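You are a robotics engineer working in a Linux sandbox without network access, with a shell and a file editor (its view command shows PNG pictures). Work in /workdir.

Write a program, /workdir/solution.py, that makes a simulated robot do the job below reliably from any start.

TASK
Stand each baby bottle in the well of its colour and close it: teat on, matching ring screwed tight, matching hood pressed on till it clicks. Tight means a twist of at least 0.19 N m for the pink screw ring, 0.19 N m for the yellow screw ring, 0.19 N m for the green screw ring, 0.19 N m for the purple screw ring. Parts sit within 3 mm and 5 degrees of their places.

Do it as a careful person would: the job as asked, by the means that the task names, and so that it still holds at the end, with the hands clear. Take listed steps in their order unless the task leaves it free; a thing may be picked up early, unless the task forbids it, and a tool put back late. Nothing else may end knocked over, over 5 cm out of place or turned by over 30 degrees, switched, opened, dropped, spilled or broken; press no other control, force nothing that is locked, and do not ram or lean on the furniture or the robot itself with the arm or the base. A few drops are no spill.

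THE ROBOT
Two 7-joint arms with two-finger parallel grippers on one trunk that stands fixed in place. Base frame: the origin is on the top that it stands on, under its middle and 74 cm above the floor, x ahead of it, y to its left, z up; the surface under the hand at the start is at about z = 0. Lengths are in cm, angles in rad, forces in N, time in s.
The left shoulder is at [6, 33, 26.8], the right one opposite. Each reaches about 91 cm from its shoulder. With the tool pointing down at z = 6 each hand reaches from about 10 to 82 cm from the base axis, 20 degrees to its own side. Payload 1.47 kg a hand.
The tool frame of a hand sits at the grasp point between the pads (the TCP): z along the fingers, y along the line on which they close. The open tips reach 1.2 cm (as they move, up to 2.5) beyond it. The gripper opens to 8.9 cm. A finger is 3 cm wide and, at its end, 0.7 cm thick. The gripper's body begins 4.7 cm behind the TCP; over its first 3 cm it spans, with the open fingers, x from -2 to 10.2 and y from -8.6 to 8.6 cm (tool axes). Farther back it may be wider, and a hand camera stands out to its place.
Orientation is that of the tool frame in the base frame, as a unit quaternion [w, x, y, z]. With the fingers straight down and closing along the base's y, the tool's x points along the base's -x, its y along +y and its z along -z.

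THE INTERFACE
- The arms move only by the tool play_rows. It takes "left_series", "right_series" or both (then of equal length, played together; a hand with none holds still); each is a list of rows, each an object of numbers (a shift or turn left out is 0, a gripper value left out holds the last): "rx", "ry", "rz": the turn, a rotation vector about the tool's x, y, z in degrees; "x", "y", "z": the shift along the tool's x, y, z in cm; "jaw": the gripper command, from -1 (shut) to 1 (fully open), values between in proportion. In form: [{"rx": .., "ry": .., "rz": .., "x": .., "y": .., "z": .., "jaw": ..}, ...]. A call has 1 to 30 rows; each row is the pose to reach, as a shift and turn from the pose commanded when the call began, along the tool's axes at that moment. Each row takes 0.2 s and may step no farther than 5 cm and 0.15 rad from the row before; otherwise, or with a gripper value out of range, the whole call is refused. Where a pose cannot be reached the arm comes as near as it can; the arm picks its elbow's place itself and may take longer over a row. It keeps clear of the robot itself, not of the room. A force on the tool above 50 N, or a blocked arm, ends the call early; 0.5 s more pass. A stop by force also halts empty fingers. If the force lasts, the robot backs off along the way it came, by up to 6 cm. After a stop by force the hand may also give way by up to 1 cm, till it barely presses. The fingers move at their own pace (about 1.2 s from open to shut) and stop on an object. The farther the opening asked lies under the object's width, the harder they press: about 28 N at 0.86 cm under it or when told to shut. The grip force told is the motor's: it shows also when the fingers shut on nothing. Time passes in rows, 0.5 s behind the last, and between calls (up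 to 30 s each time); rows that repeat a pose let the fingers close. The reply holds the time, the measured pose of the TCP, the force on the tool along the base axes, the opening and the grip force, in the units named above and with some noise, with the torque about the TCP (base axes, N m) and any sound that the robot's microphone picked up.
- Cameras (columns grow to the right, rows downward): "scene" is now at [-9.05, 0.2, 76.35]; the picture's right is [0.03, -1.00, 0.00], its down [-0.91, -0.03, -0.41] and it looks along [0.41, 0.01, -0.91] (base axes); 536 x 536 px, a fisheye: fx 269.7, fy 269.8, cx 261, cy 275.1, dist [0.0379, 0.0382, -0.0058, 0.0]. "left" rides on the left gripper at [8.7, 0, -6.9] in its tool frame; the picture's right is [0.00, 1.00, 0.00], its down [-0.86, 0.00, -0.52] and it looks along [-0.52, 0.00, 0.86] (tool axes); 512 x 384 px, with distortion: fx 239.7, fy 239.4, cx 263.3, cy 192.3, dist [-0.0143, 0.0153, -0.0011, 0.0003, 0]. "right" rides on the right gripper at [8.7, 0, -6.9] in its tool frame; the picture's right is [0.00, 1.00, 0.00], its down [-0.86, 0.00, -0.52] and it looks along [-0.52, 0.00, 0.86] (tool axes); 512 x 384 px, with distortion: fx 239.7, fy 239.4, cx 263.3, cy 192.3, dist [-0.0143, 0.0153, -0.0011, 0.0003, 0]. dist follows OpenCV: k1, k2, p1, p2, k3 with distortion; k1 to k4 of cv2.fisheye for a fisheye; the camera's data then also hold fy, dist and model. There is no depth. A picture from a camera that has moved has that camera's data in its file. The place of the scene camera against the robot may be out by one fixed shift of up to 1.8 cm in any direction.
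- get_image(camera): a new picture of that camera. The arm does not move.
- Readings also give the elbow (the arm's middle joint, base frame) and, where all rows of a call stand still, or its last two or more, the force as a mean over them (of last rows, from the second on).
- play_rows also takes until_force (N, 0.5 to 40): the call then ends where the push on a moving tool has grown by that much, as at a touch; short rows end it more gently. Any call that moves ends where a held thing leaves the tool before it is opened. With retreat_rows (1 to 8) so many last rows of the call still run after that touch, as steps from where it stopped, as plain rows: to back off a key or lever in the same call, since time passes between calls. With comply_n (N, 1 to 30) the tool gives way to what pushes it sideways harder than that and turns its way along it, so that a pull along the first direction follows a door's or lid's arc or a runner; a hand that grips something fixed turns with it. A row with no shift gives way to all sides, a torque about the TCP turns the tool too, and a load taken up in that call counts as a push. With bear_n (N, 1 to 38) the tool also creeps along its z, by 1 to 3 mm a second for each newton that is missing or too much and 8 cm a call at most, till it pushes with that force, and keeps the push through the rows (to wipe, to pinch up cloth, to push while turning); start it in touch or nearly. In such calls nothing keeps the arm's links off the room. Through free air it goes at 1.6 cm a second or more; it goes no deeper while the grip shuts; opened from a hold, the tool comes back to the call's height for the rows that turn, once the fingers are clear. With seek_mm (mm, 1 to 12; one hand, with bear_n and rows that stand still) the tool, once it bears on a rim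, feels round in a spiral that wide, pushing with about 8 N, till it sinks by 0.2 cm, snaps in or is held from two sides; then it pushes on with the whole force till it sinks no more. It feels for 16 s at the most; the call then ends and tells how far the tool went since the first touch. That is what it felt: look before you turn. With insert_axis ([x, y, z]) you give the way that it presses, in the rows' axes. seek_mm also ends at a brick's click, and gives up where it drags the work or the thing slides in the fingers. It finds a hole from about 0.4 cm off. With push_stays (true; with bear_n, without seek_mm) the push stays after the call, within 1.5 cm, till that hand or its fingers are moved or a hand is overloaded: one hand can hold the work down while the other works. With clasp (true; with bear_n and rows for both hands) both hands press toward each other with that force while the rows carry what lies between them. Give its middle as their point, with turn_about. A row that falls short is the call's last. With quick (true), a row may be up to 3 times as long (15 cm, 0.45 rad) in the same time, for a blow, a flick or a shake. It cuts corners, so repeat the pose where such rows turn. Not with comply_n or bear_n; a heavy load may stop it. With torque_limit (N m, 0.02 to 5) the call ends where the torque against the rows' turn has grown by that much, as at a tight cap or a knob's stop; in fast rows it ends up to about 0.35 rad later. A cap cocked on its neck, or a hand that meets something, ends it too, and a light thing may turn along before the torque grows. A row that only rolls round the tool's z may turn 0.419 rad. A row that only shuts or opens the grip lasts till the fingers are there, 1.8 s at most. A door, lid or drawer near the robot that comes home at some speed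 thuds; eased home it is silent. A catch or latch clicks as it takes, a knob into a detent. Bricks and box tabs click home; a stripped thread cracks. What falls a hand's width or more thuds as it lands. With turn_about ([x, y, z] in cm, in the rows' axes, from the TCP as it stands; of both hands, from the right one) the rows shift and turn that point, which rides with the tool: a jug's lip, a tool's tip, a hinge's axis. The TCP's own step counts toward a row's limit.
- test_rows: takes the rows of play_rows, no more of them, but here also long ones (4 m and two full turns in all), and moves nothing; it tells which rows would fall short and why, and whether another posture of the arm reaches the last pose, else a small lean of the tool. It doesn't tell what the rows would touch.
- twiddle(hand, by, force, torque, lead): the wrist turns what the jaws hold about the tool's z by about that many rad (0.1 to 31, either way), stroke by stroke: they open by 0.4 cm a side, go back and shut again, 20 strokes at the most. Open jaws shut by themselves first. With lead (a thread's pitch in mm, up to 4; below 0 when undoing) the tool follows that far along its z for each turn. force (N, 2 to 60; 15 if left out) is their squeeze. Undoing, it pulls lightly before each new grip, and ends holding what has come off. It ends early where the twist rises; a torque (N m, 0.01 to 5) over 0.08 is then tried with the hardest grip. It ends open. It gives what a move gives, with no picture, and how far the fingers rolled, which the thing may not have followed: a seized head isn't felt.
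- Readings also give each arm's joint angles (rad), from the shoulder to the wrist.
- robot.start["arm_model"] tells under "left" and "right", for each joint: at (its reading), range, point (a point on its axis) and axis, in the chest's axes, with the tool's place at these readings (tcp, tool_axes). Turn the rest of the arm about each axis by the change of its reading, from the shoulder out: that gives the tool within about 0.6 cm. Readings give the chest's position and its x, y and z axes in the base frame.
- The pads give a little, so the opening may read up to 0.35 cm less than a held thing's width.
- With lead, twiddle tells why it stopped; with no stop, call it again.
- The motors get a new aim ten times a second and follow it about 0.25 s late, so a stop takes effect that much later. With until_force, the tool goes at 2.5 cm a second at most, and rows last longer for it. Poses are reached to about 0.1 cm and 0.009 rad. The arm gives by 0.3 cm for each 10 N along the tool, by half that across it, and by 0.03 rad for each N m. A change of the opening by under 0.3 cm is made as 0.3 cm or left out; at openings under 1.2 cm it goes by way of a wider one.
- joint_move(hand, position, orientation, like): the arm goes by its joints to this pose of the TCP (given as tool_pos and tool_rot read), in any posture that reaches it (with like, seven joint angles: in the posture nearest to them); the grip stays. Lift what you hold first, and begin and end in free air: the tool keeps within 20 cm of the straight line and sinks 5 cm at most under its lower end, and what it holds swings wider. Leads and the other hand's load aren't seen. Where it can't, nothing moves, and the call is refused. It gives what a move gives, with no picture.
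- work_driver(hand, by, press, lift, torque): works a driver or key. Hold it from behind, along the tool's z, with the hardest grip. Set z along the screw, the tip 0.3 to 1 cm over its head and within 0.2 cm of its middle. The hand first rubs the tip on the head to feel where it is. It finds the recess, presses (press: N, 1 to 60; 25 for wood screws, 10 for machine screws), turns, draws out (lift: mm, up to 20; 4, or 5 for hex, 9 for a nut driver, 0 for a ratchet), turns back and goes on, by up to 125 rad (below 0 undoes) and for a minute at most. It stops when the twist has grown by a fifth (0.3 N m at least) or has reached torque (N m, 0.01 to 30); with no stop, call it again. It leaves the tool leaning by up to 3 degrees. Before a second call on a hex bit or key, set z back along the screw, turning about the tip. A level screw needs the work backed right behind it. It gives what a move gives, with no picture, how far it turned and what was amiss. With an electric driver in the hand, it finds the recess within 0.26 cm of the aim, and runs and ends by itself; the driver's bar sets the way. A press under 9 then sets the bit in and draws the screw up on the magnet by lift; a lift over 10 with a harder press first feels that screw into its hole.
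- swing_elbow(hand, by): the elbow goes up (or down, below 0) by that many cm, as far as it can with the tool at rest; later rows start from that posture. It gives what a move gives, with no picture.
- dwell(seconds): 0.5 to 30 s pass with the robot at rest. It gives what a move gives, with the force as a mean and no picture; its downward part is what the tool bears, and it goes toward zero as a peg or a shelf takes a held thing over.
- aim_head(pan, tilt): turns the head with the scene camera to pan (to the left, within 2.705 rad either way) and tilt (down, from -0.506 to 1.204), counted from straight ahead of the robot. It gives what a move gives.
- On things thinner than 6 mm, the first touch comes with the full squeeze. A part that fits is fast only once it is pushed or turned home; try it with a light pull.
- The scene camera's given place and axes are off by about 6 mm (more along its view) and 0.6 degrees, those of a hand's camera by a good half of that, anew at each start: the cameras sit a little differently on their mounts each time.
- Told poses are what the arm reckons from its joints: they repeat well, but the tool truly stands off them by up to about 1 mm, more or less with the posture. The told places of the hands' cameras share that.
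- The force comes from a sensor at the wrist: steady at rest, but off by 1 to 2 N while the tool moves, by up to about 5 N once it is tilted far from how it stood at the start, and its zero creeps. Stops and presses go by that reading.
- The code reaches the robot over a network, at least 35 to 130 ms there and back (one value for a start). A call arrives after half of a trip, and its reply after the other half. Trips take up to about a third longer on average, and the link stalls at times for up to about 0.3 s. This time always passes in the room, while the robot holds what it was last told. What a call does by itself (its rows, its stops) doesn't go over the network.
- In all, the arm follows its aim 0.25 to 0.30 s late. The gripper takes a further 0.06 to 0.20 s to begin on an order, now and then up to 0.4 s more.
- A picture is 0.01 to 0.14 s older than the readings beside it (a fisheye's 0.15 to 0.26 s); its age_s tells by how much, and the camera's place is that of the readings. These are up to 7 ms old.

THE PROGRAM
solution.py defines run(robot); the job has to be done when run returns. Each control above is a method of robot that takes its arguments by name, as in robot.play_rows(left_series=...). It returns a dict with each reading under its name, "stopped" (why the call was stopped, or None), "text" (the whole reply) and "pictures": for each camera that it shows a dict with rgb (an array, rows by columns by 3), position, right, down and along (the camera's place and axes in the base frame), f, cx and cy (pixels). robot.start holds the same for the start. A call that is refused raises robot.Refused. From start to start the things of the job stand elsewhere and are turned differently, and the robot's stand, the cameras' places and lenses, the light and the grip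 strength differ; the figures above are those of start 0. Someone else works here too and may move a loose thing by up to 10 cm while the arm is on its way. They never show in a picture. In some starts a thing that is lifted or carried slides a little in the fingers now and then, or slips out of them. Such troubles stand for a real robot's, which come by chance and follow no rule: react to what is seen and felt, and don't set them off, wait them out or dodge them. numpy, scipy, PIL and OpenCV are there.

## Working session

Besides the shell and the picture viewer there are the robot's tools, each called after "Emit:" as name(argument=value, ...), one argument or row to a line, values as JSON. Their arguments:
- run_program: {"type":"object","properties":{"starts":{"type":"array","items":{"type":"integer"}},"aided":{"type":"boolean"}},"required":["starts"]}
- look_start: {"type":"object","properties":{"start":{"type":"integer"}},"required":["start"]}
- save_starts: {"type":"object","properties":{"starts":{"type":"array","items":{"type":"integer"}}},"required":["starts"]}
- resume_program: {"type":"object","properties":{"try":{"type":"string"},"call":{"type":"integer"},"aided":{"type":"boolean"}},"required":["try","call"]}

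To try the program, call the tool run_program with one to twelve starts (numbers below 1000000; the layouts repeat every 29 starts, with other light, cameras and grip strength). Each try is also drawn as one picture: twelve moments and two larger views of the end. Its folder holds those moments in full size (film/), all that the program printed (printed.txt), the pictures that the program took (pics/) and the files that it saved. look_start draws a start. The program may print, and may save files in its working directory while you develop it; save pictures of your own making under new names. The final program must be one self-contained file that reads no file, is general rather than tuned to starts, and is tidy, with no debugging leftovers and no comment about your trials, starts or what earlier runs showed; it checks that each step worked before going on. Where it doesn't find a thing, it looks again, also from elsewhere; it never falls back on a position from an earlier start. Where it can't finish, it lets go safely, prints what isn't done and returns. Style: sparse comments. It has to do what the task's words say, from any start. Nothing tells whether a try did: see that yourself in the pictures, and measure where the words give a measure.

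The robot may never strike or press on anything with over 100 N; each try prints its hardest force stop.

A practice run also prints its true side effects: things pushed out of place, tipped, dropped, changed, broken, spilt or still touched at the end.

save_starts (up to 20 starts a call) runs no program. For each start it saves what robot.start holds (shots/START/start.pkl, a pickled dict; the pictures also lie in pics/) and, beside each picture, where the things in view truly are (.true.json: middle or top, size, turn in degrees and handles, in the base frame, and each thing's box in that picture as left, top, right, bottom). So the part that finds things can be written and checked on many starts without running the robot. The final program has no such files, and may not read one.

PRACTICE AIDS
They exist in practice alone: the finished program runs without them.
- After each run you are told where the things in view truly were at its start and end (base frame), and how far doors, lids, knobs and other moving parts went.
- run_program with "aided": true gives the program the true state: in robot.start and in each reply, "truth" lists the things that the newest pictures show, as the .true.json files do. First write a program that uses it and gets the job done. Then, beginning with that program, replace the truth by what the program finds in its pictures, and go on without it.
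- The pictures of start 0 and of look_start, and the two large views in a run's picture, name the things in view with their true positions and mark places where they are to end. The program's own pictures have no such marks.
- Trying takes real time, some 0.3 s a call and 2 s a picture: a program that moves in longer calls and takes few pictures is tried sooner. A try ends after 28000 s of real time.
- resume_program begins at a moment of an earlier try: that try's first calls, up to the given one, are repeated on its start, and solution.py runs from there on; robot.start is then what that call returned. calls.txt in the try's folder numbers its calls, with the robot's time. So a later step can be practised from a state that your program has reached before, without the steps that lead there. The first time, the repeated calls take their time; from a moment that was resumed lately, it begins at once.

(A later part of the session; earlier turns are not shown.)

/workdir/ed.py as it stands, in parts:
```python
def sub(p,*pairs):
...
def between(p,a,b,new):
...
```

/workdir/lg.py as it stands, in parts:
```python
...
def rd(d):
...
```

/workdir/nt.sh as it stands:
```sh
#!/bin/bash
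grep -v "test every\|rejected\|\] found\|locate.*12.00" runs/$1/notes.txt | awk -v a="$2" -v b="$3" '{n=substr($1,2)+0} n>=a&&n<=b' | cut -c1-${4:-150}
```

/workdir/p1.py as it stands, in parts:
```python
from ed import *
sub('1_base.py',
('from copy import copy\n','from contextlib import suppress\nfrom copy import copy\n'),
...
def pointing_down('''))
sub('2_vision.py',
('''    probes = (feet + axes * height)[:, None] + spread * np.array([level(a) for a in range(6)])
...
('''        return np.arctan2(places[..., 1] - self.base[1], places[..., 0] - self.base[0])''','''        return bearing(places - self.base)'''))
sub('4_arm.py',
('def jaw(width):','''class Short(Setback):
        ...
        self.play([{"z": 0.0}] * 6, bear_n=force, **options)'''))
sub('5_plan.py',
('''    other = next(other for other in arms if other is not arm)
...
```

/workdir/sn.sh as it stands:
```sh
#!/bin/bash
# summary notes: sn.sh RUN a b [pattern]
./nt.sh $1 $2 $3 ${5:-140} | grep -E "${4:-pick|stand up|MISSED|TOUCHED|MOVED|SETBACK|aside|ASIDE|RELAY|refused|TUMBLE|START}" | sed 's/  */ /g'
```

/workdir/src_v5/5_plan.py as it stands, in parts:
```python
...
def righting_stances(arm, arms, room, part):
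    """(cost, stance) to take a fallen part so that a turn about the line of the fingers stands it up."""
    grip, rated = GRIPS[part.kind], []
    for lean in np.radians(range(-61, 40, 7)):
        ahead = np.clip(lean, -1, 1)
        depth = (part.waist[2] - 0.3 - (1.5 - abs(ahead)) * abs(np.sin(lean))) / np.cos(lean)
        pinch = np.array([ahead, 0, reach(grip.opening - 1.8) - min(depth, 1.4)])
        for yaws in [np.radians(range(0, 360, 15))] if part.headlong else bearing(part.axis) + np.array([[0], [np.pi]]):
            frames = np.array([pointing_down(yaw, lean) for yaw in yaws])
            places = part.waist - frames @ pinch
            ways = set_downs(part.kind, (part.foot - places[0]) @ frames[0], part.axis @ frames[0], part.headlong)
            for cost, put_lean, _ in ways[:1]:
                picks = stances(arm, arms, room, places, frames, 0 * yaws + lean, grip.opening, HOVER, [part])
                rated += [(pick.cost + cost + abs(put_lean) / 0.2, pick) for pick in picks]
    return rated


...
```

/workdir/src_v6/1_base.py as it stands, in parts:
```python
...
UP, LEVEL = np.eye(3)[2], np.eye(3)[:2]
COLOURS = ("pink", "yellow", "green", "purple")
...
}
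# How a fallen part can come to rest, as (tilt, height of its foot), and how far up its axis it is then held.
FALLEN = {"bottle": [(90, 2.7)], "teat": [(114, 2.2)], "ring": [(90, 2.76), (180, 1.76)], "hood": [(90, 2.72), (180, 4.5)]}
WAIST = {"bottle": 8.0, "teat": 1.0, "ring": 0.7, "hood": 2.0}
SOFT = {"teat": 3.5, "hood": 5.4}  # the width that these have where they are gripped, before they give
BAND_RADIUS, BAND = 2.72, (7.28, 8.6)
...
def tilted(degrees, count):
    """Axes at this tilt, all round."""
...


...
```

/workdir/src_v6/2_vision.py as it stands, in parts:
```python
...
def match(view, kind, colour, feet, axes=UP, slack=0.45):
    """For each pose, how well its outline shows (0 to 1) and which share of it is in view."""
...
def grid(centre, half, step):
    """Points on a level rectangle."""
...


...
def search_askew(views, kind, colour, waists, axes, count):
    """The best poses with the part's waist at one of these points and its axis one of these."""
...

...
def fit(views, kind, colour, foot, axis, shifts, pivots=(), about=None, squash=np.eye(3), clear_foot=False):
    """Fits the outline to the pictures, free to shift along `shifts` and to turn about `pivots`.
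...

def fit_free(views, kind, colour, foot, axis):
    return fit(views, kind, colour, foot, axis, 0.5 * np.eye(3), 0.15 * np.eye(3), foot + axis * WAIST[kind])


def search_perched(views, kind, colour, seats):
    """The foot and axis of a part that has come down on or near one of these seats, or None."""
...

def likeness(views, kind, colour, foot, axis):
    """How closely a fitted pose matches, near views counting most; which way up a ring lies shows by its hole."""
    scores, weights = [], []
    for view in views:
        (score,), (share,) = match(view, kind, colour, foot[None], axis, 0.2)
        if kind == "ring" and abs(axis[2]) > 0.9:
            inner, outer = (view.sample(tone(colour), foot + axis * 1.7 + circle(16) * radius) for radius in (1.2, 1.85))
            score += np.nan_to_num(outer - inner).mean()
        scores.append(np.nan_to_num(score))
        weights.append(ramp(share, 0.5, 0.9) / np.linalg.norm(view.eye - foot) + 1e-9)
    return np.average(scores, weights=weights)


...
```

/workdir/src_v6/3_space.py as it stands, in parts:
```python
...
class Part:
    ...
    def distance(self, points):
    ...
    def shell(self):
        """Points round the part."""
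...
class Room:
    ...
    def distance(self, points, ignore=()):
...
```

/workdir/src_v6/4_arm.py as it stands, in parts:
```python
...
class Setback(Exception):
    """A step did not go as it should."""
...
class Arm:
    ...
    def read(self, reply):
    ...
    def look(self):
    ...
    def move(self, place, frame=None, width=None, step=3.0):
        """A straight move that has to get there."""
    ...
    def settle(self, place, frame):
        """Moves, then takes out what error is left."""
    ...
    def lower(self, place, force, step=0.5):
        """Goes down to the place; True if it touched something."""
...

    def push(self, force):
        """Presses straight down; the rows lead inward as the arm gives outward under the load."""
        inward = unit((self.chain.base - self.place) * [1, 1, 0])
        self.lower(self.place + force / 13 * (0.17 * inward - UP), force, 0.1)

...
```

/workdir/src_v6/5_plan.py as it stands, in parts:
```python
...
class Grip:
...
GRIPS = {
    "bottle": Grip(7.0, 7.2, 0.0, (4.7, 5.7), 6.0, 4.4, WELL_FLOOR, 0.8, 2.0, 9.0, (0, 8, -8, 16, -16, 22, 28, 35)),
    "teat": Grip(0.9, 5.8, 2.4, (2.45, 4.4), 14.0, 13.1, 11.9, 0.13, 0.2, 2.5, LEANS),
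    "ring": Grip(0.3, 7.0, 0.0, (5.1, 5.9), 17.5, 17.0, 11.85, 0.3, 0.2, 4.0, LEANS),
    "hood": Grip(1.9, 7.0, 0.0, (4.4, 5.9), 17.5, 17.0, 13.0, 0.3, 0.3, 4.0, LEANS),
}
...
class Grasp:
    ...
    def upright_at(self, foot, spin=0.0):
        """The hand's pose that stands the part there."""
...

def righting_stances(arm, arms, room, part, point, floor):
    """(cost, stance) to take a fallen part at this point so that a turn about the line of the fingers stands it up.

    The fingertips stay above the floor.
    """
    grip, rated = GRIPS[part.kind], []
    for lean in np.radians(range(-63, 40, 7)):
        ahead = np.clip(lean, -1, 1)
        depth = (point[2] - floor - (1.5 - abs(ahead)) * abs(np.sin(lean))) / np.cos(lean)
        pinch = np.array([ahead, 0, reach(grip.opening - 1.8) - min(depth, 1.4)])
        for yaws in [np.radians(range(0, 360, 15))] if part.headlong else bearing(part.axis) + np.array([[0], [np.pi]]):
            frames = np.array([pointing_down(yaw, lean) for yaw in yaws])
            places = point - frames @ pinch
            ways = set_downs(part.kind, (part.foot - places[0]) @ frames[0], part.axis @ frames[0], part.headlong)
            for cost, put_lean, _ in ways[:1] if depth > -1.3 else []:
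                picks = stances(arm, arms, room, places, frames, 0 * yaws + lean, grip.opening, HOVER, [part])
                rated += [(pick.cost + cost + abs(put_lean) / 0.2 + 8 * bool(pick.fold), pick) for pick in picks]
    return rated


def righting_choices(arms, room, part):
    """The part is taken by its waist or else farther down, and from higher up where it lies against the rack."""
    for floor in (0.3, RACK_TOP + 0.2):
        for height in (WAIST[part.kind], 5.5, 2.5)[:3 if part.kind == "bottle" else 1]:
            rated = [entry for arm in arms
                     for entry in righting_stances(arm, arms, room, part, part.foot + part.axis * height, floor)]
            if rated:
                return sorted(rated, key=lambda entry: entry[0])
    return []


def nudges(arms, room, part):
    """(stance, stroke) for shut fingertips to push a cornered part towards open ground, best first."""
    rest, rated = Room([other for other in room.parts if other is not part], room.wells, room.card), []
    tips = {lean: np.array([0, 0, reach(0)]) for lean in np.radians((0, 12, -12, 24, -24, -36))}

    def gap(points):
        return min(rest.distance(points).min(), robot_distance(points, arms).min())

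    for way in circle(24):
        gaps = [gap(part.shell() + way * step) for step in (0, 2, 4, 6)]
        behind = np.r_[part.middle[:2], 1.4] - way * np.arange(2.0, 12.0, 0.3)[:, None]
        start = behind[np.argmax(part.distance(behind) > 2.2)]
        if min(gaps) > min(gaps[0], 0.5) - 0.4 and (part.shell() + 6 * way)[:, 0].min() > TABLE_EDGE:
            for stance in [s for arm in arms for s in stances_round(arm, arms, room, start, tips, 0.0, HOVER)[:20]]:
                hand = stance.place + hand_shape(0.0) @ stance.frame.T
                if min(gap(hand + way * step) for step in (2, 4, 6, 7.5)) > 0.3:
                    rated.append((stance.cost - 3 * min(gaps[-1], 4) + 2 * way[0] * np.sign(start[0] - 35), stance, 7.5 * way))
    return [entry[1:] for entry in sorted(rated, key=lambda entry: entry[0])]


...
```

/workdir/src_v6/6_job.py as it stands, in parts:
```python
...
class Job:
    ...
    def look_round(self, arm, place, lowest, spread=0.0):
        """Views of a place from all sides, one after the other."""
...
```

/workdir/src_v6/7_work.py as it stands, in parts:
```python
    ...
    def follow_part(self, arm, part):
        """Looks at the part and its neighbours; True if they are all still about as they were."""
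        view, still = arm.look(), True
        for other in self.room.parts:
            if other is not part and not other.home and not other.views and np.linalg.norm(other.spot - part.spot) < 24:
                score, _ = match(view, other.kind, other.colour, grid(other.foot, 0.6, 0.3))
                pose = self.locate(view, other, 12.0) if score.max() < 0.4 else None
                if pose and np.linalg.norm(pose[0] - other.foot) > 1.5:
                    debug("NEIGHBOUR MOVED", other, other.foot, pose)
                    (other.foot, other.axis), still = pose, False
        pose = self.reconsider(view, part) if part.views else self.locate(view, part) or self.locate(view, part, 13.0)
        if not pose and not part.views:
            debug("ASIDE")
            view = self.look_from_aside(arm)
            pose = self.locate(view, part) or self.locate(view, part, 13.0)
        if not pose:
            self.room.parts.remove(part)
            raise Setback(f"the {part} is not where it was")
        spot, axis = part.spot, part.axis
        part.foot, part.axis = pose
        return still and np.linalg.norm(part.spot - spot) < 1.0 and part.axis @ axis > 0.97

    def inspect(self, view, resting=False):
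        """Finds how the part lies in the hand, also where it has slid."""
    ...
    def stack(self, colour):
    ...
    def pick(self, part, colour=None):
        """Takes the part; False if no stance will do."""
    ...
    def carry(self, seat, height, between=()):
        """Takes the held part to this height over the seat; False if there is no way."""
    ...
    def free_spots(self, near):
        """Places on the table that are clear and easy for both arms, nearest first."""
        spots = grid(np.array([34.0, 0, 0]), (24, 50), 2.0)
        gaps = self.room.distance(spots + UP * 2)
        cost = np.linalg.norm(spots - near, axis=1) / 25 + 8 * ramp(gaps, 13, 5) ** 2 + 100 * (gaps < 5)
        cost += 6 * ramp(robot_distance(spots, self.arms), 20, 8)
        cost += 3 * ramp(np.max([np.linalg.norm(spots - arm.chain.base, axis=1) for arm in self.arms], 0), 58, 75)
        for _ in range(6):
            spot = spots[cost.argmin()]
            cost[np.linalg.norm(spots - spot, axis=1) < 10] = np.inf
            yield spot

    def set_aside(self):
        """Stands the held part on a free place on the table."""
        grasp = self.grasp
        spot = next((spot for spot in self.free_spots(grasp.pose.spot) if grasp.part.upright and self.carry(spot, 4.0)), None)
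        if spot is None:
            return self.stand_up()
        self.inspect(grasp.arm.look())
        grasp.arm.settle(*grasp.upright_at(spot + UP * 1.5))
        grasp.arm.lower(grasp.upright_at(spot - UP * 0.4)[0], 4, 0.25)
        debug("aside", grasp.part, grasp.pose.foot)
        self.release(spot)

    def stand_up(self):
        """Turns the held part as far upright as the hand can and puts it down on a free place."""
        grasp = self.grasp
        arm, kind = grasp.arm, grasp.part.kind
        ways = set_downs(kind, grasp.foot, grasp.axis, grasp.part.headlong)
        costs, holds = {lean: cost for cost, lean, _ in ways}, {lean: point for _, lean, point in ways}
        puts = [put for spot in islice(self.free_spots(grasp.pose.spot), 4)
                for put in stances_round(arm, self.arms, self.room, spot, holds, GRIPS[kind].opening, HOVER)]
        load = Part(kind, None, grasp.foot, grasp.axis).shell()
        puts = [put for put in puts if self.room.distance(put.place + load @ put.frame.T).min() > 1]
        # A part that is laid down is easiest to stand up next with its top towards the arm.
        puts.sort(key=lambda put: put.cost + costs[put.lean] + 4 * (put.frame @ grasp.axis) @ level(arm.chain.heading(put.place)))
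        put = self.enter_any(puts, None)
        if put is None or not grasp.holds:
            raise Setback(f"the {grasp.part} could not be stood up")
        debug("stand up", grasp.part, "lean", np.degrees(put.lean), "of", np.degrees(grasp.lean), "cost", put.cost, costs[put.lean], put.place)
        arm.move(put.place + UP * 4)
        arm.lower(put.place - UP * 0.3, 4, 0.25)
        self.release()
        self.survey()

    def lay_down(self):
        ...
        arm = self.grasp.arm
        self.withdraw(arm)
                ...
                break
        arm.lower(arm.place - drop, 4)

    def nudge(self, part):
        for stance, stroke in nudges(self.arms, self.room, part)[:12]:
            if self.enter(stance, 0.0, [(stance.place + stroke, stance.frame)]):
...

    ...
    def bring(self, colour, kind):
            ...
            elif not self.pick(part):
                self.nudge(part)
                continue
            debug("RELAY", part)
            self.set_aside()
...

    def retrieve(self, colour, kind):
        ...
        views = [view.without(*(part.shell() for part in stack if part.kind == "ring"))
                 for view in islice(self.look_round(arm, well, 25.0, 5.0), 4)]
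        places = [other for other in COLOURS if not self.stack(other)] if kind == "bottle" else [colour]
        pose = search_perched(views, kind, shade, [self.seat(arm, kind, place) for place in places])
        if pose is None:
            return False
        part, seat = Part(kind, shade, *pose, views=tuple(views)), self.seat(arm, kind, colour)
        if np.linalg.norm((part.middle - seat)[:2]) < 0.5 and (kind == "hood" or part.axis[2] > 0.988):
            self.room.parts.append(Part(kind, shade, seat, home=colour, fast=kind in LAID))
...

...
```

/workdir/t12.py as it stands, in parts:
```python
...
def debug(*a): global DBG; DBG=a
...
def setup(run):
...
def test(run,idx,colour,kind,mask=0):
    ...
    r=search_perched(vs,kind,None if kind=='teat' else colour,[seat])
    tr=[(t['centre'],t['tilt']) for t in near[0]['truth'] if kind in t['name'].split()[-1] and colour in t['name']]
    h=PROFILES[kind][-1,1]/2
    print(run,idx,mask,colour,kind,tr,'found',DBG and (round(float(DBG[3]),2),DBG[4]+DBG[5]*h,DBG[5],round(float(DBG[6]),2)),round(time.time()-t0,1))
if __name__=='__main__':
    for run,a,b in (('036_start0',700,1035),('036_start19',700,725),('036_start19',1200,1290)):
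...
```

```bash
cd /workdir; for s in 0 1 4 12 14 16 17 18 19; do echo "-- $s"; grep -h -A2 "perched\|NUDGE" runs/039_start$s/notes.txt | grep "perched\|NUDGE\|=====\|pick" | cut -c1-130 | sed 's/  */ /g' | head -8; done; ./sn.sh 039_start12 480 760 "DROP|pick .*ring|stand up|SETBACK|refused" 130 | head -30; ./sn.sh 039_start18 700 1100 "DROP|pick pink hood|MISSED.*hood|TOUCHED|MOVED|SETBACK.*hood" 130 | head -14
```

```text
-- 0
[161] perched bottle green 0.24 [24.67 -4.49 0.82] [0.05 0.01 1. ] 0.74
[161] ===== purple bottle
[744] perched hood green 0.14 [23.87 -4.26 12.38] [-0.24 0.16 0.96] 0.62
[748] pick green hood [-0.24 0.16 0.96] left lean -7.00 fold 0 cost 3.79
-- 1
[167] perched bottle green 0.00 [24.96 3.79 -2.28] [0.07 0.07 1. ] 0.40
[225] perched bottle green 0.02 [24.49 5.86 0.87] [ 0.06 -0.01 1. ] 0.66
[225] ===== purple bottle
[382] perched teat None 0.50 [24.28 -3. 11.83] [0.4 0. 0.92] 0.79
[385] pick teat [0.4 0. 0.92] left lean 7.00 fold 0 cost 4.09
[472] perched teat None 0.00 [25.72 0.07 10.93] [ 0.25 -0.56 0.79] 0.25
[987] perched teat None 0.01 [25.73 0.08 10.99] [ 0.24 -0.59 0.77] 0.27
[1045] perched teat None 0.00 [25.68 0.08 11.11] [ 0.26 -0.55 0.8 ] 0.23
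-- 4
[376] perched teat None 0.51 [24.99 6.84 11.86] [0.01 0. 1. ] 0.93
[376] ===== pink ring
-- 12
-- 14
[460] perched teat None 0.47 [ 25.83 -13.43 12.49] [-0.77 0.31 0.56] 0.88
[463] pick teat [-0.77 0.31 0.56] left lean -14.00 fold 0 cost 4.51
-- 16
[136] NUDGE yellow bottle [18.23 21.92 2.7 ] left [16.84 26.02 3.68] [-3.75 -6.5 0. ] 24.00 9.61
[832] perched hood yellow 0.17 [27.81 26.07 13.12] [-0.64 -0.28 0.71] 0.58
[836] pick yellow hood [-0.64 -0.28 0.71] left lean 0.00 fold 0 cost 6.02
-- 17
[389] perched ring pink 0.39 [25.1 3.4 11.66] [ 0.02 -0.01 1. ] 0.82
[389] ===== pink ring
-- 18
-- 19
[737] perched hood pink 0.16 [25.34 1.9 11.95] [-0.07 -0.15 0.99] 0.70
[740] pick pink hood [-0.07 -0.15 0.99] right lean 0.00 fold 0 cost 0.35
[532] pick pink ring [0. 0. 1.] left lean 0.00 fold 0 cost 0.86
[543] DROP pink ring [ 28.19 -21.81 17.53]
[545] SETBACK the pink ring did not get there: None 
[595] pick pink ring [ 0. 0. -1.] right lean 35.00 fold 0 cost 8.28
[608] stand up pink ring lean -78.00 of -144.99 cost 7.94 22.68 [42.35 -7.78 4.85]
[660] pick pink ring [-0.7 -0.72 0. ] right lean -49.00 fold 0 cost 8.76
[671] refused it found no way there; nothing moved
[672] refused it found no way there; nothing moved
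[673] refused it found no way there; nothing moved
[674] refused it found no way there; nothing moved
[675] refused it found no way there; nothing moved
[676] refused it found no way there; nothing moved
[677] refused it found no way there; nothing moved
[678] refused it found no way there; nothing moved
[679] refused it found no way there; nothing moved
[680] refused it found no way there; nothing moved
[681] refused it found no way there; nothing moved
[682] refused it found no way there; nothing moved
[683] refused it found no way there; nothing moved
[684] refused it found no way there; nothing moved
[685] refused it found no way there; nothing moved
[686] refused it found no way there; nothing moved
[687] refused it found no way there; nothing moved
[688] refused it found no way there; nothing moved
[689] refused it found no way there; nothing moved
[690] refused it found no way there; nothing moved
[691] refused it found no way there; nothing moved
[692] refused it found no way there; nothing moved
[693] refused it found no way there; nothing moved
[694] refused it found no way there; nothing moved
[703] pick pink hood [ 0.88 -0.47 0. ] left lean 14.00 fold 0 cost 1.78
[710] MISSED pink hood 4.29
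[717] pick pink hood [ 0.88 -0.48 0. ] left lean 14.00 fold 0 cost 1.77
[724] MISSED pink hood 4.29
[726] SETBACK the pink hood could not be picked up 
[758] pick pink hood [ 0.85 -0.53 0. ] left lean 0.00 fold 0 cost 5.14
[796] pick pink hood [0. 0. 1.] left lean 0.00 fold 0 cost 0.34
```

```bash
cd /workdir; python3 - <<'E'
from lg import *
import re,collections
# widths at which teats were held, and largest forces
W=collections.defaultdict(list); F=[]
for d in sorted(glob.glob('runs/033*')+glob.glob('runs/039*')+glob.glob('runs/036*')):
    try: d,first,L=rd(d)
    except: continue
    for l in open(d+'/notes.txt'):
        m=re.match(r'\[(\d+)\] in hand (?:\w+ )?(teat|ring|hood|bottle) quality',l)
        if m:
            i=int(m[1]); side=L[i-1][1]['camera']
            r=next(L[k][2] for k in range(i-2,0,-1) if side+'_grip_width' in L[k][2])
            W[m[2]].append(r[side+'_grip_width'])
    for i,(n,a,r) in enumerate(L,1):
        for s in('left','right'):
            if s+'_series' in a and s+'_ft_force' in r: F.append((np.linalg.norm(r[s+'_ft_force']),d[5:],i,{k:v for k,v in a.items() if 'series' not in k}))
for k,v in W.items(): print(k,len(v),np.percentile(v,[0,1,5,50,95,98,99,100]))
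F.sort(key=lambda f:-f[0])
for f in F[:8]: print(f)
E
```

```text
bottle 247 [5.04 5.04 5.08 5.2  5.25 5.25 5.25 5.25]
teat 248 [2.58 2.59 2.64 2.69 2.76 3.04 3.08 4.32]
ring 263 [5.35 5.35 5.36 5.48 5.56 5.58 5.58 5.58]
hood 276 [4.8  4.83 4.83 4.93 5.04 5.05 5.43 5.52]
(np.float64(40.22747817102136), '039_start14', 615, {'bear_n': 37})
(np.float64(39.831896766285176), '033_start15', 474, {'bear_n': 37})
(np.float64(39.77461502013564), '033_start2', 355, {'bear_n': 37})
(np.float64(39.76644313991383), '039_start16', 727, {'bear_n': 37})
(np.float64(39.75198108270832), '036_start0', 347, {'bear_n': 37})
(np.float64(39.68702558771569), '033_start3', 424, {'bear_n': 37})
(np.float64(39.63571621656407), '033_start10', 356, {'bear_n': 37})
(np.float64(39.51986842083359), '033_start9', 571, {'bear_n': 37})
```

```bash
cd /workdir; python3 - <<'E'
import difflib,numpy as np
def rd(r):
    L=[l.split() for l in open(f'runs/{r}/calls.txt')]
    t=np.array([float(l[1]) for l in L]); return [l[3] for l in L],np.diff(np.r_[0,t]),t
a,da,ta=rd('037_start43'); b,db,tb=rd('039_start43')
sm=difflib.SequenceMatcher(None,a,b,autojunk=False)
for tag,i1,i2,j1,j2 in sm.get_opcodes():
    if tag!='equal': print(tag,i1,i2,j1,j2,[(x[:4],round(float(d),1)) for x,d in zip(a[i1:i2],da[i1:i2])][:12],[(x[:4],round(float(d),1)) for x,d in zip(b[j1:j2],db[j1:j2])][:12])
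E
grep "=====\|screw\|sought" runs/039_start43/notes.txt | cut -c1-70 | tr '\n' ';' | sed 's/=====//g'
```

```text
insert 70 70 70 89 [] [('get_', 0.1), ('play', 3.2), ('play', 1.6), ('get_', 0.1), ('test', 0.2), ('play', 4.4), ('get_', 0.0), ('play', 0.9), ('play', 4.0), ('play', 1.4), ('play', 1.7), ('get_', 0.1)]
insert 85 85 104 167 [] [('join', 1.3), ('test', 0.1), ('play', 1.5), ('get_', 0.1), ('play', 0.8), ('play', 0.8), ('play', 2.8), ('get_', 0.1), ('play', 3.2), ('play', 1.6), ('get_', 0.0), ('test', 0.2)]
delete 134 196 216 216 [('play', 2.4), ('get_', 0.0), ('test', 0.2), ('play', 3.8), ('get_', 0.0), ('play', 0.8), ('play', 2.0), ('play', 1.6), ('play', 1.2), ('get_', 0.2), ('play', 2.0), ('join', 2.3)] []
delete 217 218 237 237 [('play', 1.6)] []
insert 227 227 246 253 [] [('play', 1.0), ('play', 5.3), ('play', 1.4), ('play', 1.2), ('get_', 0.0), ('play', 1.5), ('join', 4.0)]
insert 234 234 260 283 [] [('play', 0.8), ('play', 0.7), ('play', 4.1), ('play', 3.6), ('play', 1.8), ('play', 0.8), ('play', 0.8), ('play', 4.1), ('play', 3.6), ('play', 1.9), ('play', 0.7), ('play', 0.8)]
insert 243 243 292 293 [] [('play', 0.8)]
delete 309 361 359 359 [('join', 3.4), ('test', 0.0), ('play', 1.2), ('get_', 0.1), ('play', 1.2), ('play', 2.0), ('play', 3.6), ('play', 2.0), ('play', 0.7), ('play', 0.8), ('play', 4.1), ('play', 3.6)] []
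delete 405 406 403 403 [('play', 0.8)] []
insert 502 502 499 500 [] [('play', 5.8)]
delete 503 504 501 501 [('play', 0.9)] []
insert 526 526 523 524 [] [('play', 1.8)]
[44]  pink bottle;[63]  yellow bottle;[82]  green bottle;[102]  purple bottle;[123]  pink teat;[143]  yellow teat;[186]  green teat;[206]  purple teat;[225]  pink ring;[244] sought [-0.14  0.23  0.51] [ 0.2 -1.5  7.3] None;[251]  pink ring;[255] screw right fold 0 span 5.24 cost 1.01;[283]  yellow ring;[302] sought [ 0.25  0.03 -0.17] [-1.   1.3  4.3] None;[305]  yellow ring;[309] screw right fold 0 span 5.24 cost 0.80;[337]  green ring;[356] sought [0.04 0.05 0.48] [0.9 0.3 6.1] None;[361] sought [ 0.15  0.14 -0.1 ] [-0.1  0.5  1.3] stopped in row 6 (ri;[364]  green ring;[368] screw right fold 0 span 5.24 cost 0.89;[397]  purple ring;[418]  purple ring;[422] screw left fold 0 span 5.24 cost 0.95;[450]  pink hood;[471]  yellow hood;[492]  green hood;[513]  purple hood;
```

```bash
cd /workdir; python3 - <<'E'
import numpy as np
L=[l.split() for l in open('runs/037_start43/calls.txt')]
t=np.array([float(l[1]) for l in L]); d=np.diff(np.r_[0,t])
s=''
for i in range(222,len(L)):
    n=L[i][3][0]
    if n=='j' and L[i-1][3][0]!='j': s+=f'\n{i+1}: '
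    s+={'j':'J','g':'i','t':'t'}.get(n) or f' {d[i]:.1f} '
print(s.replace('  ',' '))
E
```

```text
 0.8 4.9 17.2 1.0 it 3.6 i 0.9 2.1 1.4 2.0 1.6 
236: Jt 1.4 i 0.8 6.6 0.8 i 2.0 1.6 it 3.6 i 0.8 4.9 15.6 1.5 1.2 i 1.3 
257: Jt 1.4 i 1.2 2.0 3.6 1.8 0.8 0.8 4.0 3.6 1.8 0.8 0.8 4.2 4.3 1.9 0.7 0.8 4.1 1.8 2.8 1.6 0.8 2.2 1.8 3.0 1.5 1.3 i 1.7 
289: Jt 1.6 i 0.8 6.6 0.9 i 0.9 2.0 2.0 it 5.8 i 0.9 5.1 1.4 2.0 i 1.3 
310: Jt 1.2 i 1.2 2.0 3.6 2.0 0.7 0.8 4.1 3.6 1.8 0.8 0.8 4.1 3.5 1.9 0.7 0.8 4.1 1.8 1.8 1.5 0.8 2.3 1.8 5.6 1.4 0.8 2.4 1.8 2.1 2.1 1.2 i 1.9 
347: Jt 1.4 i 0.8 6.6 0.8 i 1.8 1.6 it 2.6 i 0.8 4.9 17.8 1.8 1.2 i 1.2 
368: Jt 1.2 i 1.2 0.8 2.0 3.6 1.8 0.8 0.8 4.0 3.6 1.8 0.8 0.8 4.1 4.4 1.8 0.8 0.8 4.0 1.8 4.4 1.3 0.8 2.6 1.8 1.0 1.6 1.2 i 1.5 
401: JJt 1.4 i 0.8 6.6 0.8 i 0.8 2.0 1.6 it 5.6 i 0.8 5.3 1.6 1.2 i 1.4 
423: Jt 1.4 i 1.2 2.0 3.6 1.8 0.8 0.7 4.3 3.6 1.9 0.8 0.8 4.1 5.2 1.8 0.8 0.8 4.0 1.8 3.8 1.4 0.8 2.4 1.8 1.0 1.4 1.2 i 2.1 
455: Jt 1.3 i 0.8 5.6 i 0.8 2.4 1.6 it 2.6 i 0.9 4.2 4.4 2.3 1.2 i 2.1 
476: Jt 1.3 i 0.8 5.6 i 0.8 2.4 1.8 it 3.8 i 0.9 4.4 4.1 1.4 1.3 i 2.0 
497: JJt 2.2 i 5.8 i 0.9 2.4 2.3 it 4.2 i 0.8 4.4 4.4 2.2 1.3 i 2.1 
518: Jt 1.4 i 0.8 5.8 i 2.4 1.6 it 3.0 i 0.9 4.1 4.2 2.3 1.1 i 1.0 1.2 
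```

```bash
cd /workdir; python3 lg.py runs/039_start12 666 672 -j | cut -c1-220; python3 lg.py runs/039_start12 693 760 "pink screw" -j | grep -v "img\|REFUSED\|refused" | cut -c1-230 | head -14; python3 - <<'E'
from lg import *
d,first,L=rd('runs/039_start12')
for i in (671,672,673,674): print(np.round(L[i-1][1]['position']),np.round(L[i-1][1]['like'],1))
import collections
for d in sorted(glob.glob('runs/033*')+glob.glob('runs/039*')):
    d,first,L=rd(d); print(d[5:],[i for i,e in enumerate(L,1) if 'refused' in e[2]][:30])
E
```

```text
666 play r n12 t1619 [37.93 -7.77  3.97] yaw44 ln49 F[-1.1, -0.2, -0.9] Tz-0.08 w7.0/0.0 J[ 2.2 -0.7 -1.9  2.7 -2.9  0.5  2.2] {'until_force': 6} 
667 play r n2 t1620 [37.9  -7.81  3.99] yaw44 ln49 F[-0.8, -0.1, -0.7] Tz-0.08 w5.37/27.0 J[ 2.2 -0.7 -1.9  2.7 -2.9  0.5  2.2]  
668 img right
      [668] in hand pink ring quality 0.58 shift [-0.  0. -0.] pivot 0.00 foot [38.45 -7.29  2.76]
      [668] RELAY pink ring
669 play r n6 t1623 [37.95 -7.7  20.99] yaw44 ln49 F[-1.0, -0.4, -0.7] Tz-0.06 w5.37/27.1 J[ 1.1 -0.4 -0.7  2.6 -2.3 -0.1  1.9]  
670 play r n3 t1624 [37.97 -7.75 33.98] yaw44 ln49 F[-0.9, -0.1, -0.9] Tz-0.09 w5.37/27.4 J[ 0.2 -0.5  0.2  2.3 -2.4 -0.6  2.3]  
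671 joint_move REFUSED it found no way there; nothing moved
      [671] refused it found no way there; nothing moved
672 joint_move REFUSED it found no way there; nothing moved
      [672] refused it found no way there; nothing moved
      [694] SETBACK the pink ring could not be stood up 
719 test every row is in reach [37.7, -8.0, 32.7]/90/-45
720 play r n2 t1634 [42.07 -9.96 33.98] yaw44 ln49 F[-1.0, -0.3, -0.8] Tz-0.06 w5.37/26.9 J[ 0.2 -0.4  0.   2.2 -2.4 -0.6  2.1]   [41.8, -10.2, 32.7]/90/-45
721 play r n30 t1640 [42.04 -9.96 19.01] yaw44 ln49 F[-0.9, -0.3, -0.6] Tz-0.06 w5.37/27.4 J[ 0.6 -0.2 -0.4  2.9 -0.9 -0.4  0.5] {'until_force': 4}  [41.8, -10.2, 17.7]/90/-45
722 play r n30 t1647 [42.03 -9.95  4.02] yaw44 ln49 F[-0.9, -0.3, -0.7] Tz-0.06 w5.37/26.7 J[ 0.6  0.5 -0.2  2.8 -0.4 -1.1  0. ] {'until_force': 4}  [41.8, -10.2, 2.7]/90/-45
723 play r n2 t1648 [42.03 -9.95  4.01] yaw44 ln49 F[-0.9, -0.3, -0.6] Tz-0.06 w6.97/0.0 J[ 0.6  0.5 -0.2  2.8 -0.4 -1.1  0. ]   [41.8, -10.2, 2.7]/90/-45
724 play r n6 t1650 [ 42.07 -10.01  21.  ] yaw44 ln49 F[-0.9, -0.1, -1.0] Tz-0.07 w6.97/0.0 J[ 0.7 -0.3 -0.5  2.8 -1.2 -0.4  0.7]   [41.8, -10.2, 2.7]/90/-45
725 play r n3 t1652 [42.03 -9.96 33.98] yaw44 ln49 F[-0.9, 0.2, -1.0] Tz-0.09 w6.97/0.0 J[ 1.3 -0.9 -0.8  2.6 -0.9  0.5  0.4]   [41.8, -10.2, 2.7]/90/-45
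726 join r n0 t1654 [ 25.75 -19.19  37.6 ] yaw35 ln31 F[-0.9, -0.3, -0.8] Tz-0.02 w6.97/0.0 J[ 0.6 -1.3  0.   2.6  0.   1.2 -0. ]   [41.8, -10.2, 2.7]/90/-45
728 join r n0 t1656 [ 27.83 -43.2   37.55] yaw-25 ln31 F[-0.9, 0.3, -0.8] Tz0.01 w6.97/0.2 J[-0.4 -1.3 -0.   2.6 -0.   1.3  0. ]   
730 join r n0 t1659 [  8.05 -57.04  37.55] yaw-85 ln31 F[-1.2, 0.2, -0.9] Tz0.08 w6.97/0.1 J[-1.5 -1.3 -0.   2.7 -0.   1.2  0. ]   
732 join r n0 t1661 [  9.38 -80.89  44.02] yaw-86 ln0 F[-1.0, 0.1, -0.8] Tz-0.02 w6.97/0.0 J[-1.5  0.1 -0.   1.3  0.   1.7 -0. ]   
733 join l n0 t1665 [25.73 19.15 37.61] yaw-35 ln31 F[0.6, -1.0, 0.1] Tz0.03 w7.0/0.1 J[ 0.6 -1.3  0.   2.6  0.   1.3  0. ]   
735 join l n0 t1668 [27.79 43.19 37.63] yaw25 ln31 F[-0.1, -0.6, -0.5] Tz0.02 w7.0/0.2 J[-0.4 -1.3 -0.   2.6 -0.   1.3  0. ]   
[42. -9. 34.] [ 0.7  0.3  0.   1.4 -0.3  1.9 -0.5]
[45. -5. 44.] [ 0.6  0.1  0.   1.3 -0.   1.7 -0. ]
[ 33. -32.  34.] [ 0.  -0.2  0.   2.   0.   1.9  0. ]
[ 51. -16.  44.] [ 0.4  0.1  0.   1.3 -0.   1.7 -0. ]
033_start10 []
033_start11 []
033_start15 []
033_start2 []
033_start3 []
033_start5 []
033_start6 []
033_start7 []
033_start8 []
033_start9 []
039_start0 []
039_start1 []
039_start12 [120, 122, 671, 672, 673, 674, 675, 676, 677, 678, 679, 680, 681, 682, 683, 684, 685, 686, 687, 688, 689, 690, 691, 692, 693, 694, 695, 696, 697, 698]
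039_start14 [163, 165]
039_start16 [110, 118, 128, 398, 400, 882, 922, 924, 925, 927]
039_start17 [152, 154, 155, 157]
039_start18 [769, 771]
039_start19 []
039_start4 [144, 146, 486, 488, 504]
039_start43 []
```

```bash
cd /workdir; python3 - <<'E'
from ed import *
sub('1_base.py',
('''# How a fallen part can come to rest, as (tilt, height of its foot), and how far up its axis it is then held.
FALLEN = {"bottle": [(90, 2.7)], "teat": [(114, 2.2)], "ring": [(90, 2.76), (180, 1.76)], "hood": [(90, 2.72), (180, 4.5)]}
''','''# How a fallen part can come to rest, as (tilt, height of its foot), and how far up its axis it is then held.
FALLEN = {"bottle": [(90, 2.7), (45, 1.7), (60, 2.1), (75, 2.5), (102, 4.5)], "teat": [(114, 2.2)],
          "ring": [(90, 2.76), (180, 1.76)], "hood": [(90, 2.72), (180, 4.5)]}
'''))
between('2_vision.py','def fit_free','def likeness','''def search_perched(views, kind, colour, seat, other_seats):
    """The foot and axis of a part that has come down at or near its seat or one of the others, or None."""
    half, low, high, steepest = (6.0, -3.0, 3.0, 90) if kind == "bottle" else (2.4, -0.6, 4.2, 60)
    waists = np.concatenate([grid(place + UP * (WAIST[kind] + rise), half, 0.6)
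                             for place in [seat, *other_seats] for rise in np.arange(low, high + 0.1, 0.6)])
    axes = np.concatenate([tilted(degrees, 6 + degrees // 8) for degrees in range(0, steepest + 1, 15)])
    fits = [fit(views, kind, colour, foot, axis, 0.5 * np.eye(3), 0.15 * np.eye(3), foot + axis * WAIST[kind])
            for _, foot, axis in search_askew(views, kind, colour, waists, axes, 2)]
    foot, axis, quality = fit(views, kind, colour, seat, UP, 0.1 * LEVEL)
    debug("perched", kind, colour, fits, "seated", foot, quality)
    foot, axis, quality = max(fits + [(foot, axis, quality + 0.08)], key=lambda result: result[2])
    return (foot, axis) if quality > 0.5 else None


''')
sub('5_plan.py',
('Grip(0.9, 5.8, 2.4, (2.45, 4.4)','Grip(0.9, 5.8, 2.4, (2.45, 3.8)'),
('''def righting_stances(arm, arms, room, part, point, floor):
    """(cost, stance) to take a fallen part at this point so that a turn about the line of the fingers stands it up.

    The fingertips stay above the floor.
    """
    grip, rated = GRIPS[part.kind], []
''','''def righting_stances(arm, arms, room, part, point):
    """(cost, stance) to take a fallen part at this point so that a turn about the line of the fingers stands it up."""
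    grip, rated = GRIPS[part.kind], []
    floor = grip.rests_at + 0.7 if part.perched else 0.3
'''),
('''ways[:1] if depth > -1.3 else []:''','''ways[:1]:'''))
between('5_plan.py','def righting_choices','def nudges','''def righting_choices(arms, room, part):
    """A fallen part is taken by its waist; a bottle farther down if need be."""
    for height in (WAIST[part.kind], 5.5, 2.5)[:3 if part.kind == "bottle" else 1]:
        rated = [entry for arm in arms for entry in righting_stances(arm, arms, room, part, part.foot + part.axis * height)]
        if rated:
            return sorted(rated, key=lambda entry: entry[0])
    return []


''')
sub('7_work.py',
('''        self.room.parts.remove(part)
        raise Setback(f"the {part} is not in its place")''','''        for doubtful in self.stack(part.home) if part.kind == "teat" else [part]:
            self.room.parts.remove(doubtful)
        raise Setback(f"the {part} is not in its place")'''),
('''self.carry(spot, 4.0)), None)''','''self.carry(spot, 12.0)), None)'''),
('''        self.inspect(grasp.arm.look())
        grasp.arm.settle(*grasp.upright_at(spot + UP * 1.5))
        grasp.arm.lower(grasp.upright_at(spot - UP * 0.4)[0], 4, 0.25)
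''','''        self.inspect(grasp.arm.look())
        grasp.arm.settle(*grasp.upright_at(spot + UP * 12.0))
        grasp.arm.touch_down(grasp.upright_at(spot)[0])
'''),
('''        arm.move(put.place + UP * 4)
        arm.lower(put.place - UP * 0.3, 4, 0.25)
''','''        arm.touch_down(put.place)
'''),
('''        arm.lower(arm.place - drop, 4)
''','''        arm.touch_down(arm.place - drop)
'''),
('''                self.nudge(part)
                continue
''','''                self.make_room(part)
                continue
'''),
('''    def nudge(self, part):
        for stance''','''    def make_room(self, part):
        """Moves away a neighbour of a part that can't be gripped, or else pushes the part out of its corner."""
        gaps = {other: other.distance(part.shell()).min() for other in self.room.parts if other is not part and not other.home}
        for other in sorted(gaps, key=gaps.get):
            if gaps[other] < 4 and self.pick(other):
                debug("NEIGHBOUR AWAY", other)
                return self.set_aside()
        for stance'''),
('''        for _ in range(6):
            part = part if''','''        for _ in range(8):
            part = part if'''),
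('''self.look_round(arm, well, 25.0, 5.0), 4)]
        places = [other for other in COLOURS if not self.stack(other)] if kind == "bottle" else [colour]
        pose = search_perched(views, kind, shade, [self.seat(arm, kind, place) for place in places])
        if pose is None:
            return False
        part, seat = Part(kind, shade, *pose, views=tuple(views)), self.seat(arm, kind, colour)
''','''self.look_round(arm, well, 25.0 if stack else 21.0, 7.0), 4)]
        seat, empty = self.seat(arm, kind, colour), [other for other in COLOURS if not stack + self.stack(other)]
        pose = search_perched(views, kind, shade, seat, [self.seat(arm, kind, other) for other in empty if other != colour])
        if pose is None:
            return False
        part = Part(kind, shade, *pose, views=tuple(views))
'''))
sub('4_arm.py',('''    def push(self, force):''','''    def touch_down(self, place):
        """Lowers what is held till it rests on something, at the place or before."""
        if not self.lower(place + UP * 1.5, 5):
            self.lower(place - UP * 0.4, 4, 0.25)

    def push(self, force):'''))
E
./mk.sh; python3 - <<'E'
s=open('/workdir/t12.py').read()
s=s[:s.index("if __name__")]
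s=s.replace("[seat])","seat,[])")
s=s[:s.index("    print(run,idx")]+'''    print(run,idx,colour,kind,tr,'->',r and (r[0]+r[1]*h,r[1]),'free',[round(float(f[2]),2) for f in DBG[3]],'seated',round(float(DBG[-1]),2),round(time.time()-t0,1))
if __name__=='__main__':
    import re
    for run in sys.argv[1:]:
        P,g,cal=setup(run)
        for l in open(f'runs/{run}/notes.txt'):
            m=re.match(r'\\[(\\d+)\\] ===== (\\w+) (\\w+)',l)
            if not m: continue
            i=int(m[1]); idx=[j for j in P if i<j<i+18][:4]
            if len(idx)==4 and all(P[j]['width']>8.5 and P[j]['tool'][0][2]<35 for j in idx):
                test(run,idx,m[2],m[3],int(m[3]=='hood'))
'''
s=s.replace("if kind in t['name'].split()[-1] and colour in t['name']]","if kind in t['name'].split()[-1] and (colour in t['name'] or kind=='teat' and np.hypot(*(np.array(t['centre'][:2])-seat[:2]))<4)]")
open('/workdir/t12.py','w').write(s)
E
python3 t12.py 039_start0 039_start1 039_start4 039_start14 039_start16 039_start17 039_start19 2>&1 | sed 's/array//g; s/  */ /g' | cut -c1-220
```

```text
039_start0 [152, 155, 158, 161] green bottle [([25.1, -4.4, 6.6], 0)] -> (([25.06, -4.39, 6.6 ]), ([0., 0., 1.])) free [0.74, 0.72] seated 0.76 24.9
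039_start0 [735, 738, 741, 744] green hood [([23.4, -3.9, 14.7], 28)] -> (([23.29, -3.89, 14.35]), ([-0.09, 0.09, 0.99])) free [0.62] seated 0.21 1.1
039_start1 [158, 161, 164, 167] green bottle [([25.0, 5.7, 6.6], 0)] -> (([25.02, 5.74, 6.6 ]), ([0., 0., 1.])) free [0.68, 0.45] seated 0.73 15.0
039_start1 [216, 219, 222, 225] green bottle [([25.0, 5.7, 6.6], 0)] -> (([25.02, 5.73, 6.6 ]), ([0., 0., 1.])) free [0.66, 0.42] seated 0.72 14.7
039_start1 [373, 376, 379, 382] purple teat [([25.0, -3.1, 14.2], 9)] -> (([24.8 , -3. , 14.05]), ([0., 0., 1.])) free [0.79, 0.35] seated 0.77 1.6
039_start1 [463, 466, 469, 472] purple teat [] -> None free [] seated 0.07 0.8
039_start1 [978, 981, 984, 987] purple teat [] -> None free [] seated 0.07 0.5
039_start1 [1036, 1039, 1042, 1045] purple teat [] -> None free [] seated 0.07 0.5
039_start4 [367, 370, 373, 376] purple teat [([25.0, 6.8, 14.1], 0)] -> (([25. , 6.85, 14.05]), ([0., 0., 1.])) free [0.93, 0.27] seated 0.95 1.6
039_start14 [451, 454, 457, 460] purple teat [([24.1, -12.8, 13.7], 59)] -> (([ 24.18, -12.76, 13.68]), ([-0.77, 0.31, 0.55])) free [0.88, 0.33] seated 0.63 1.5
039_start14 [899, 902, 905, 908] purple teat [([25.1, -14.0, 3.0], 0)] -> None free [] seated 0.09 0.5
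039_start14 [957, 960, 963, 966] purple teat [([25.1, -14.0, 3.0], 0)] -> None free [] seated 0.09 0.5
039_start16 [823, 826, 829, 832] yellow hood [([26.5, 25.5, 14.7], 27)] -> (([26.49, 25.56, 14.7 ]), ([-0.4 , -0.14, 0.91])) free [0.57, 0.36] seated 0.2 1.2
039_start17 [380, 383, 386, 389] pink ring [([25.1, 3.3, 12.7], 0)] -> (([25.1 , 3.37, 12.73]), ([0., 0., 1.])) free [0.81] seated 0.79 1.5
039_start19 [728, 731, 734, 737] pink hood [([25.2, 1.6, 14.7], 27)] -> (([25.12, 1.61, 14.53]), ([ 0.15, -0.43, 0.89])) free [0.66] seated 0.2 1.0
```

```bash
cd /workdir && ls && wc -l src/*.py && cat mk.sh && cat x3.py && cat tidy.py
```

```text
ba.py
ba2.py
cam.py
data.py
ds.py
e1.py
e2.py
e3.py
e4.py
e5.py
e6.py
e7.py
e8.py
ed.py
ev.py
final_037.py
ih.py
layouts.pkl
lg.py
lib0.py
m21.pkl
m21b.pkl
mk.sh
mont.py
new1.txt
new2.txt
nt.sh
obs.pkl
old1.txt
old2.txt
p1.py
pics
pix.pkl
q1.py
q10.py
q11.py
q12.pkl
q12.py
q2.py
q3.py
q4.py
q5.py
q6.py
q7.py
q8.py
q9.py
runs
shots
sn.sh
solution.py
solution_dev021.py
src
src_v2
src_v3
src_v4
src_v5
src_v6
start0
summ.py
t1.py
t10.py
t11.py
t12.py
t13.py
t2.py
t3.py
t4.py
t5.py
t6.py
t7.py
t8.py
t9.py
tidy.py
v
vt.py
x1.py
x3.py
x4.py
  115 src/1_base.py
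  359 src/2_vision.py
  168 src/3_space.py
  151 src/4_arm.py
  233 src/5_plan.py
  176 src/6_job.py
  563 src/7_work.py
   42 src/dev.py
 1807 total
#!/bin/bash
cd /workdir; cat src/[1-9]_*.py $1 src/dev.py > solution.py; python3 -c "import solution"

# dev only: lets one part of each kind fall on its way, to practise the recovery
_carry, _init = Job.carry, Job.__init__
def _new(self, robot):
    _init(self, robot)
    self.rng = np.random.default_rng(int(abs(robot.start["left_tool_pos"][0]) * 1000) + 1)
    self.drops = {kind: int(self.rng.integers(4)) for kind in GRIPS}
def _drop_carry(self, seat, height, between=()):
    kind, arm = self.grasp.part.kind, self.grasp.arm
    if seat[2] < 0.5: return _carry(self, seat, height, between)
    self.drops[kind] -= 1
    if self.drops[kind] != -1: return _carry(self, seat, height, between)
    at_seat, follow = self.rng.random() < 0.3, arm.follow
    def part_way(poses, *a, **k):
        del arm.follow
        if at_seat:
            follow(poses); arm.move(arm.aim + level(self.rng.uniform(0, 6.3)) * 0.35 + UP * (GRIPS[kind].aims_at - height))
        else: follow(poses[:max(int(len(poses) * self.rng.uniform(0.25, 0.9)), 2)])
        debug("DROP", self.grasp.part, "at seat" if at_seat else "", self.grasp.pose.foot)
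        arm.set_jaws(7.0); arm.set_jaws(7.0)
        return False
    arm.follow = part_way
    try: return _carry(self, seat, height, between)
    finally: arm.__dict__.pop("follow", None)
Job.carry, Job.__init__ = _drop_carry, _new
"""Builds the final solution.py: the sources without the debug calls."""
import ast,glob,builtins,sys
src=''.join(open(f).read() for f in sorted(glob.glob('/workdir/src/[1-9]_*.py')))
drop=set()
for n in ast.walk(ast.parse(src)):
    if isinstance(n,ast.Expr) and isinstance(n.value,ast.Call) and getattr(n.value.func,'id','')=='debug': drop|=set(range(n.lineno,n.end_lineno+1))
out=''.join(l for i,l in enumerate(src.splitlines(True),1) if i not in drop)
out=out.replace('Refused as refusal:','Refused:')
t=ast.parse(out)
loads={n.id for n in ast.walk(t) if isinstance(n,ast.Name) and isinstance(n.ctx,ast.Load)}|{n.attr for n in ast.walk(t) if isinstance(n,ast.Attribute) and isinstance(n.ctx,ast.Load)}
defined=set(dir(builtins))
for n in ast.walk(t):
    if isinstance(n,(ast.FunctionDef,ast.ClassDef)):
        defined.add(n.name)
        if n.name not in loads and not n.name.startswith('__') and n.name!='run': print('unused',n.name)
    if isinstance(n,ast.alias):
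        defined.add(n.asname or n.name)
        if (n.asname or n.name) not in loads: print('unused import',n.name)
    if isinstance(n,ast.arg): defined.add(n.arg)
    if isinstance(n,ast.ExceptHandler) and n.name: defined.add(n.name)
    if isinstance(n,ast.Name) and isinstance(n.ctx,ast.Store):
        defined.add(n.id)
        if n.id not in loads and n.id!='_': print('unused name',n.id,n.lineno)
    if isinstance(n,ast.Attribute) and isinstance(n.ctx,ast.Store) and n.attr not in loads: print('unused attr',n.attr,n.lineno)
    if isinstance(n,ast.FunctionDef):
        names=[x for x in ast.walk(n) if isinstance(x,ast.Name)]
        used={x.id for x in names if isinstance(x.ctx,ast.Load)}
        for v in ({x.id for x in names if isinstance(x.ctx,ast.Store)}|{a.arg for a in n.args.args})-used-{'_','self'}: print('unused local',v,'in',n.name)
print('undefined',{n.id for n in ast.walk(t) if isinstance(n,ast.Name)}-defined)
print('long lines',[i for i,l in enumerate(out.splitlines(),1) if len(l)>124],'lines',out.count('\n'))
open('/workdir/solution.py','w').write(out.rstrip('\n')+'\n')
```

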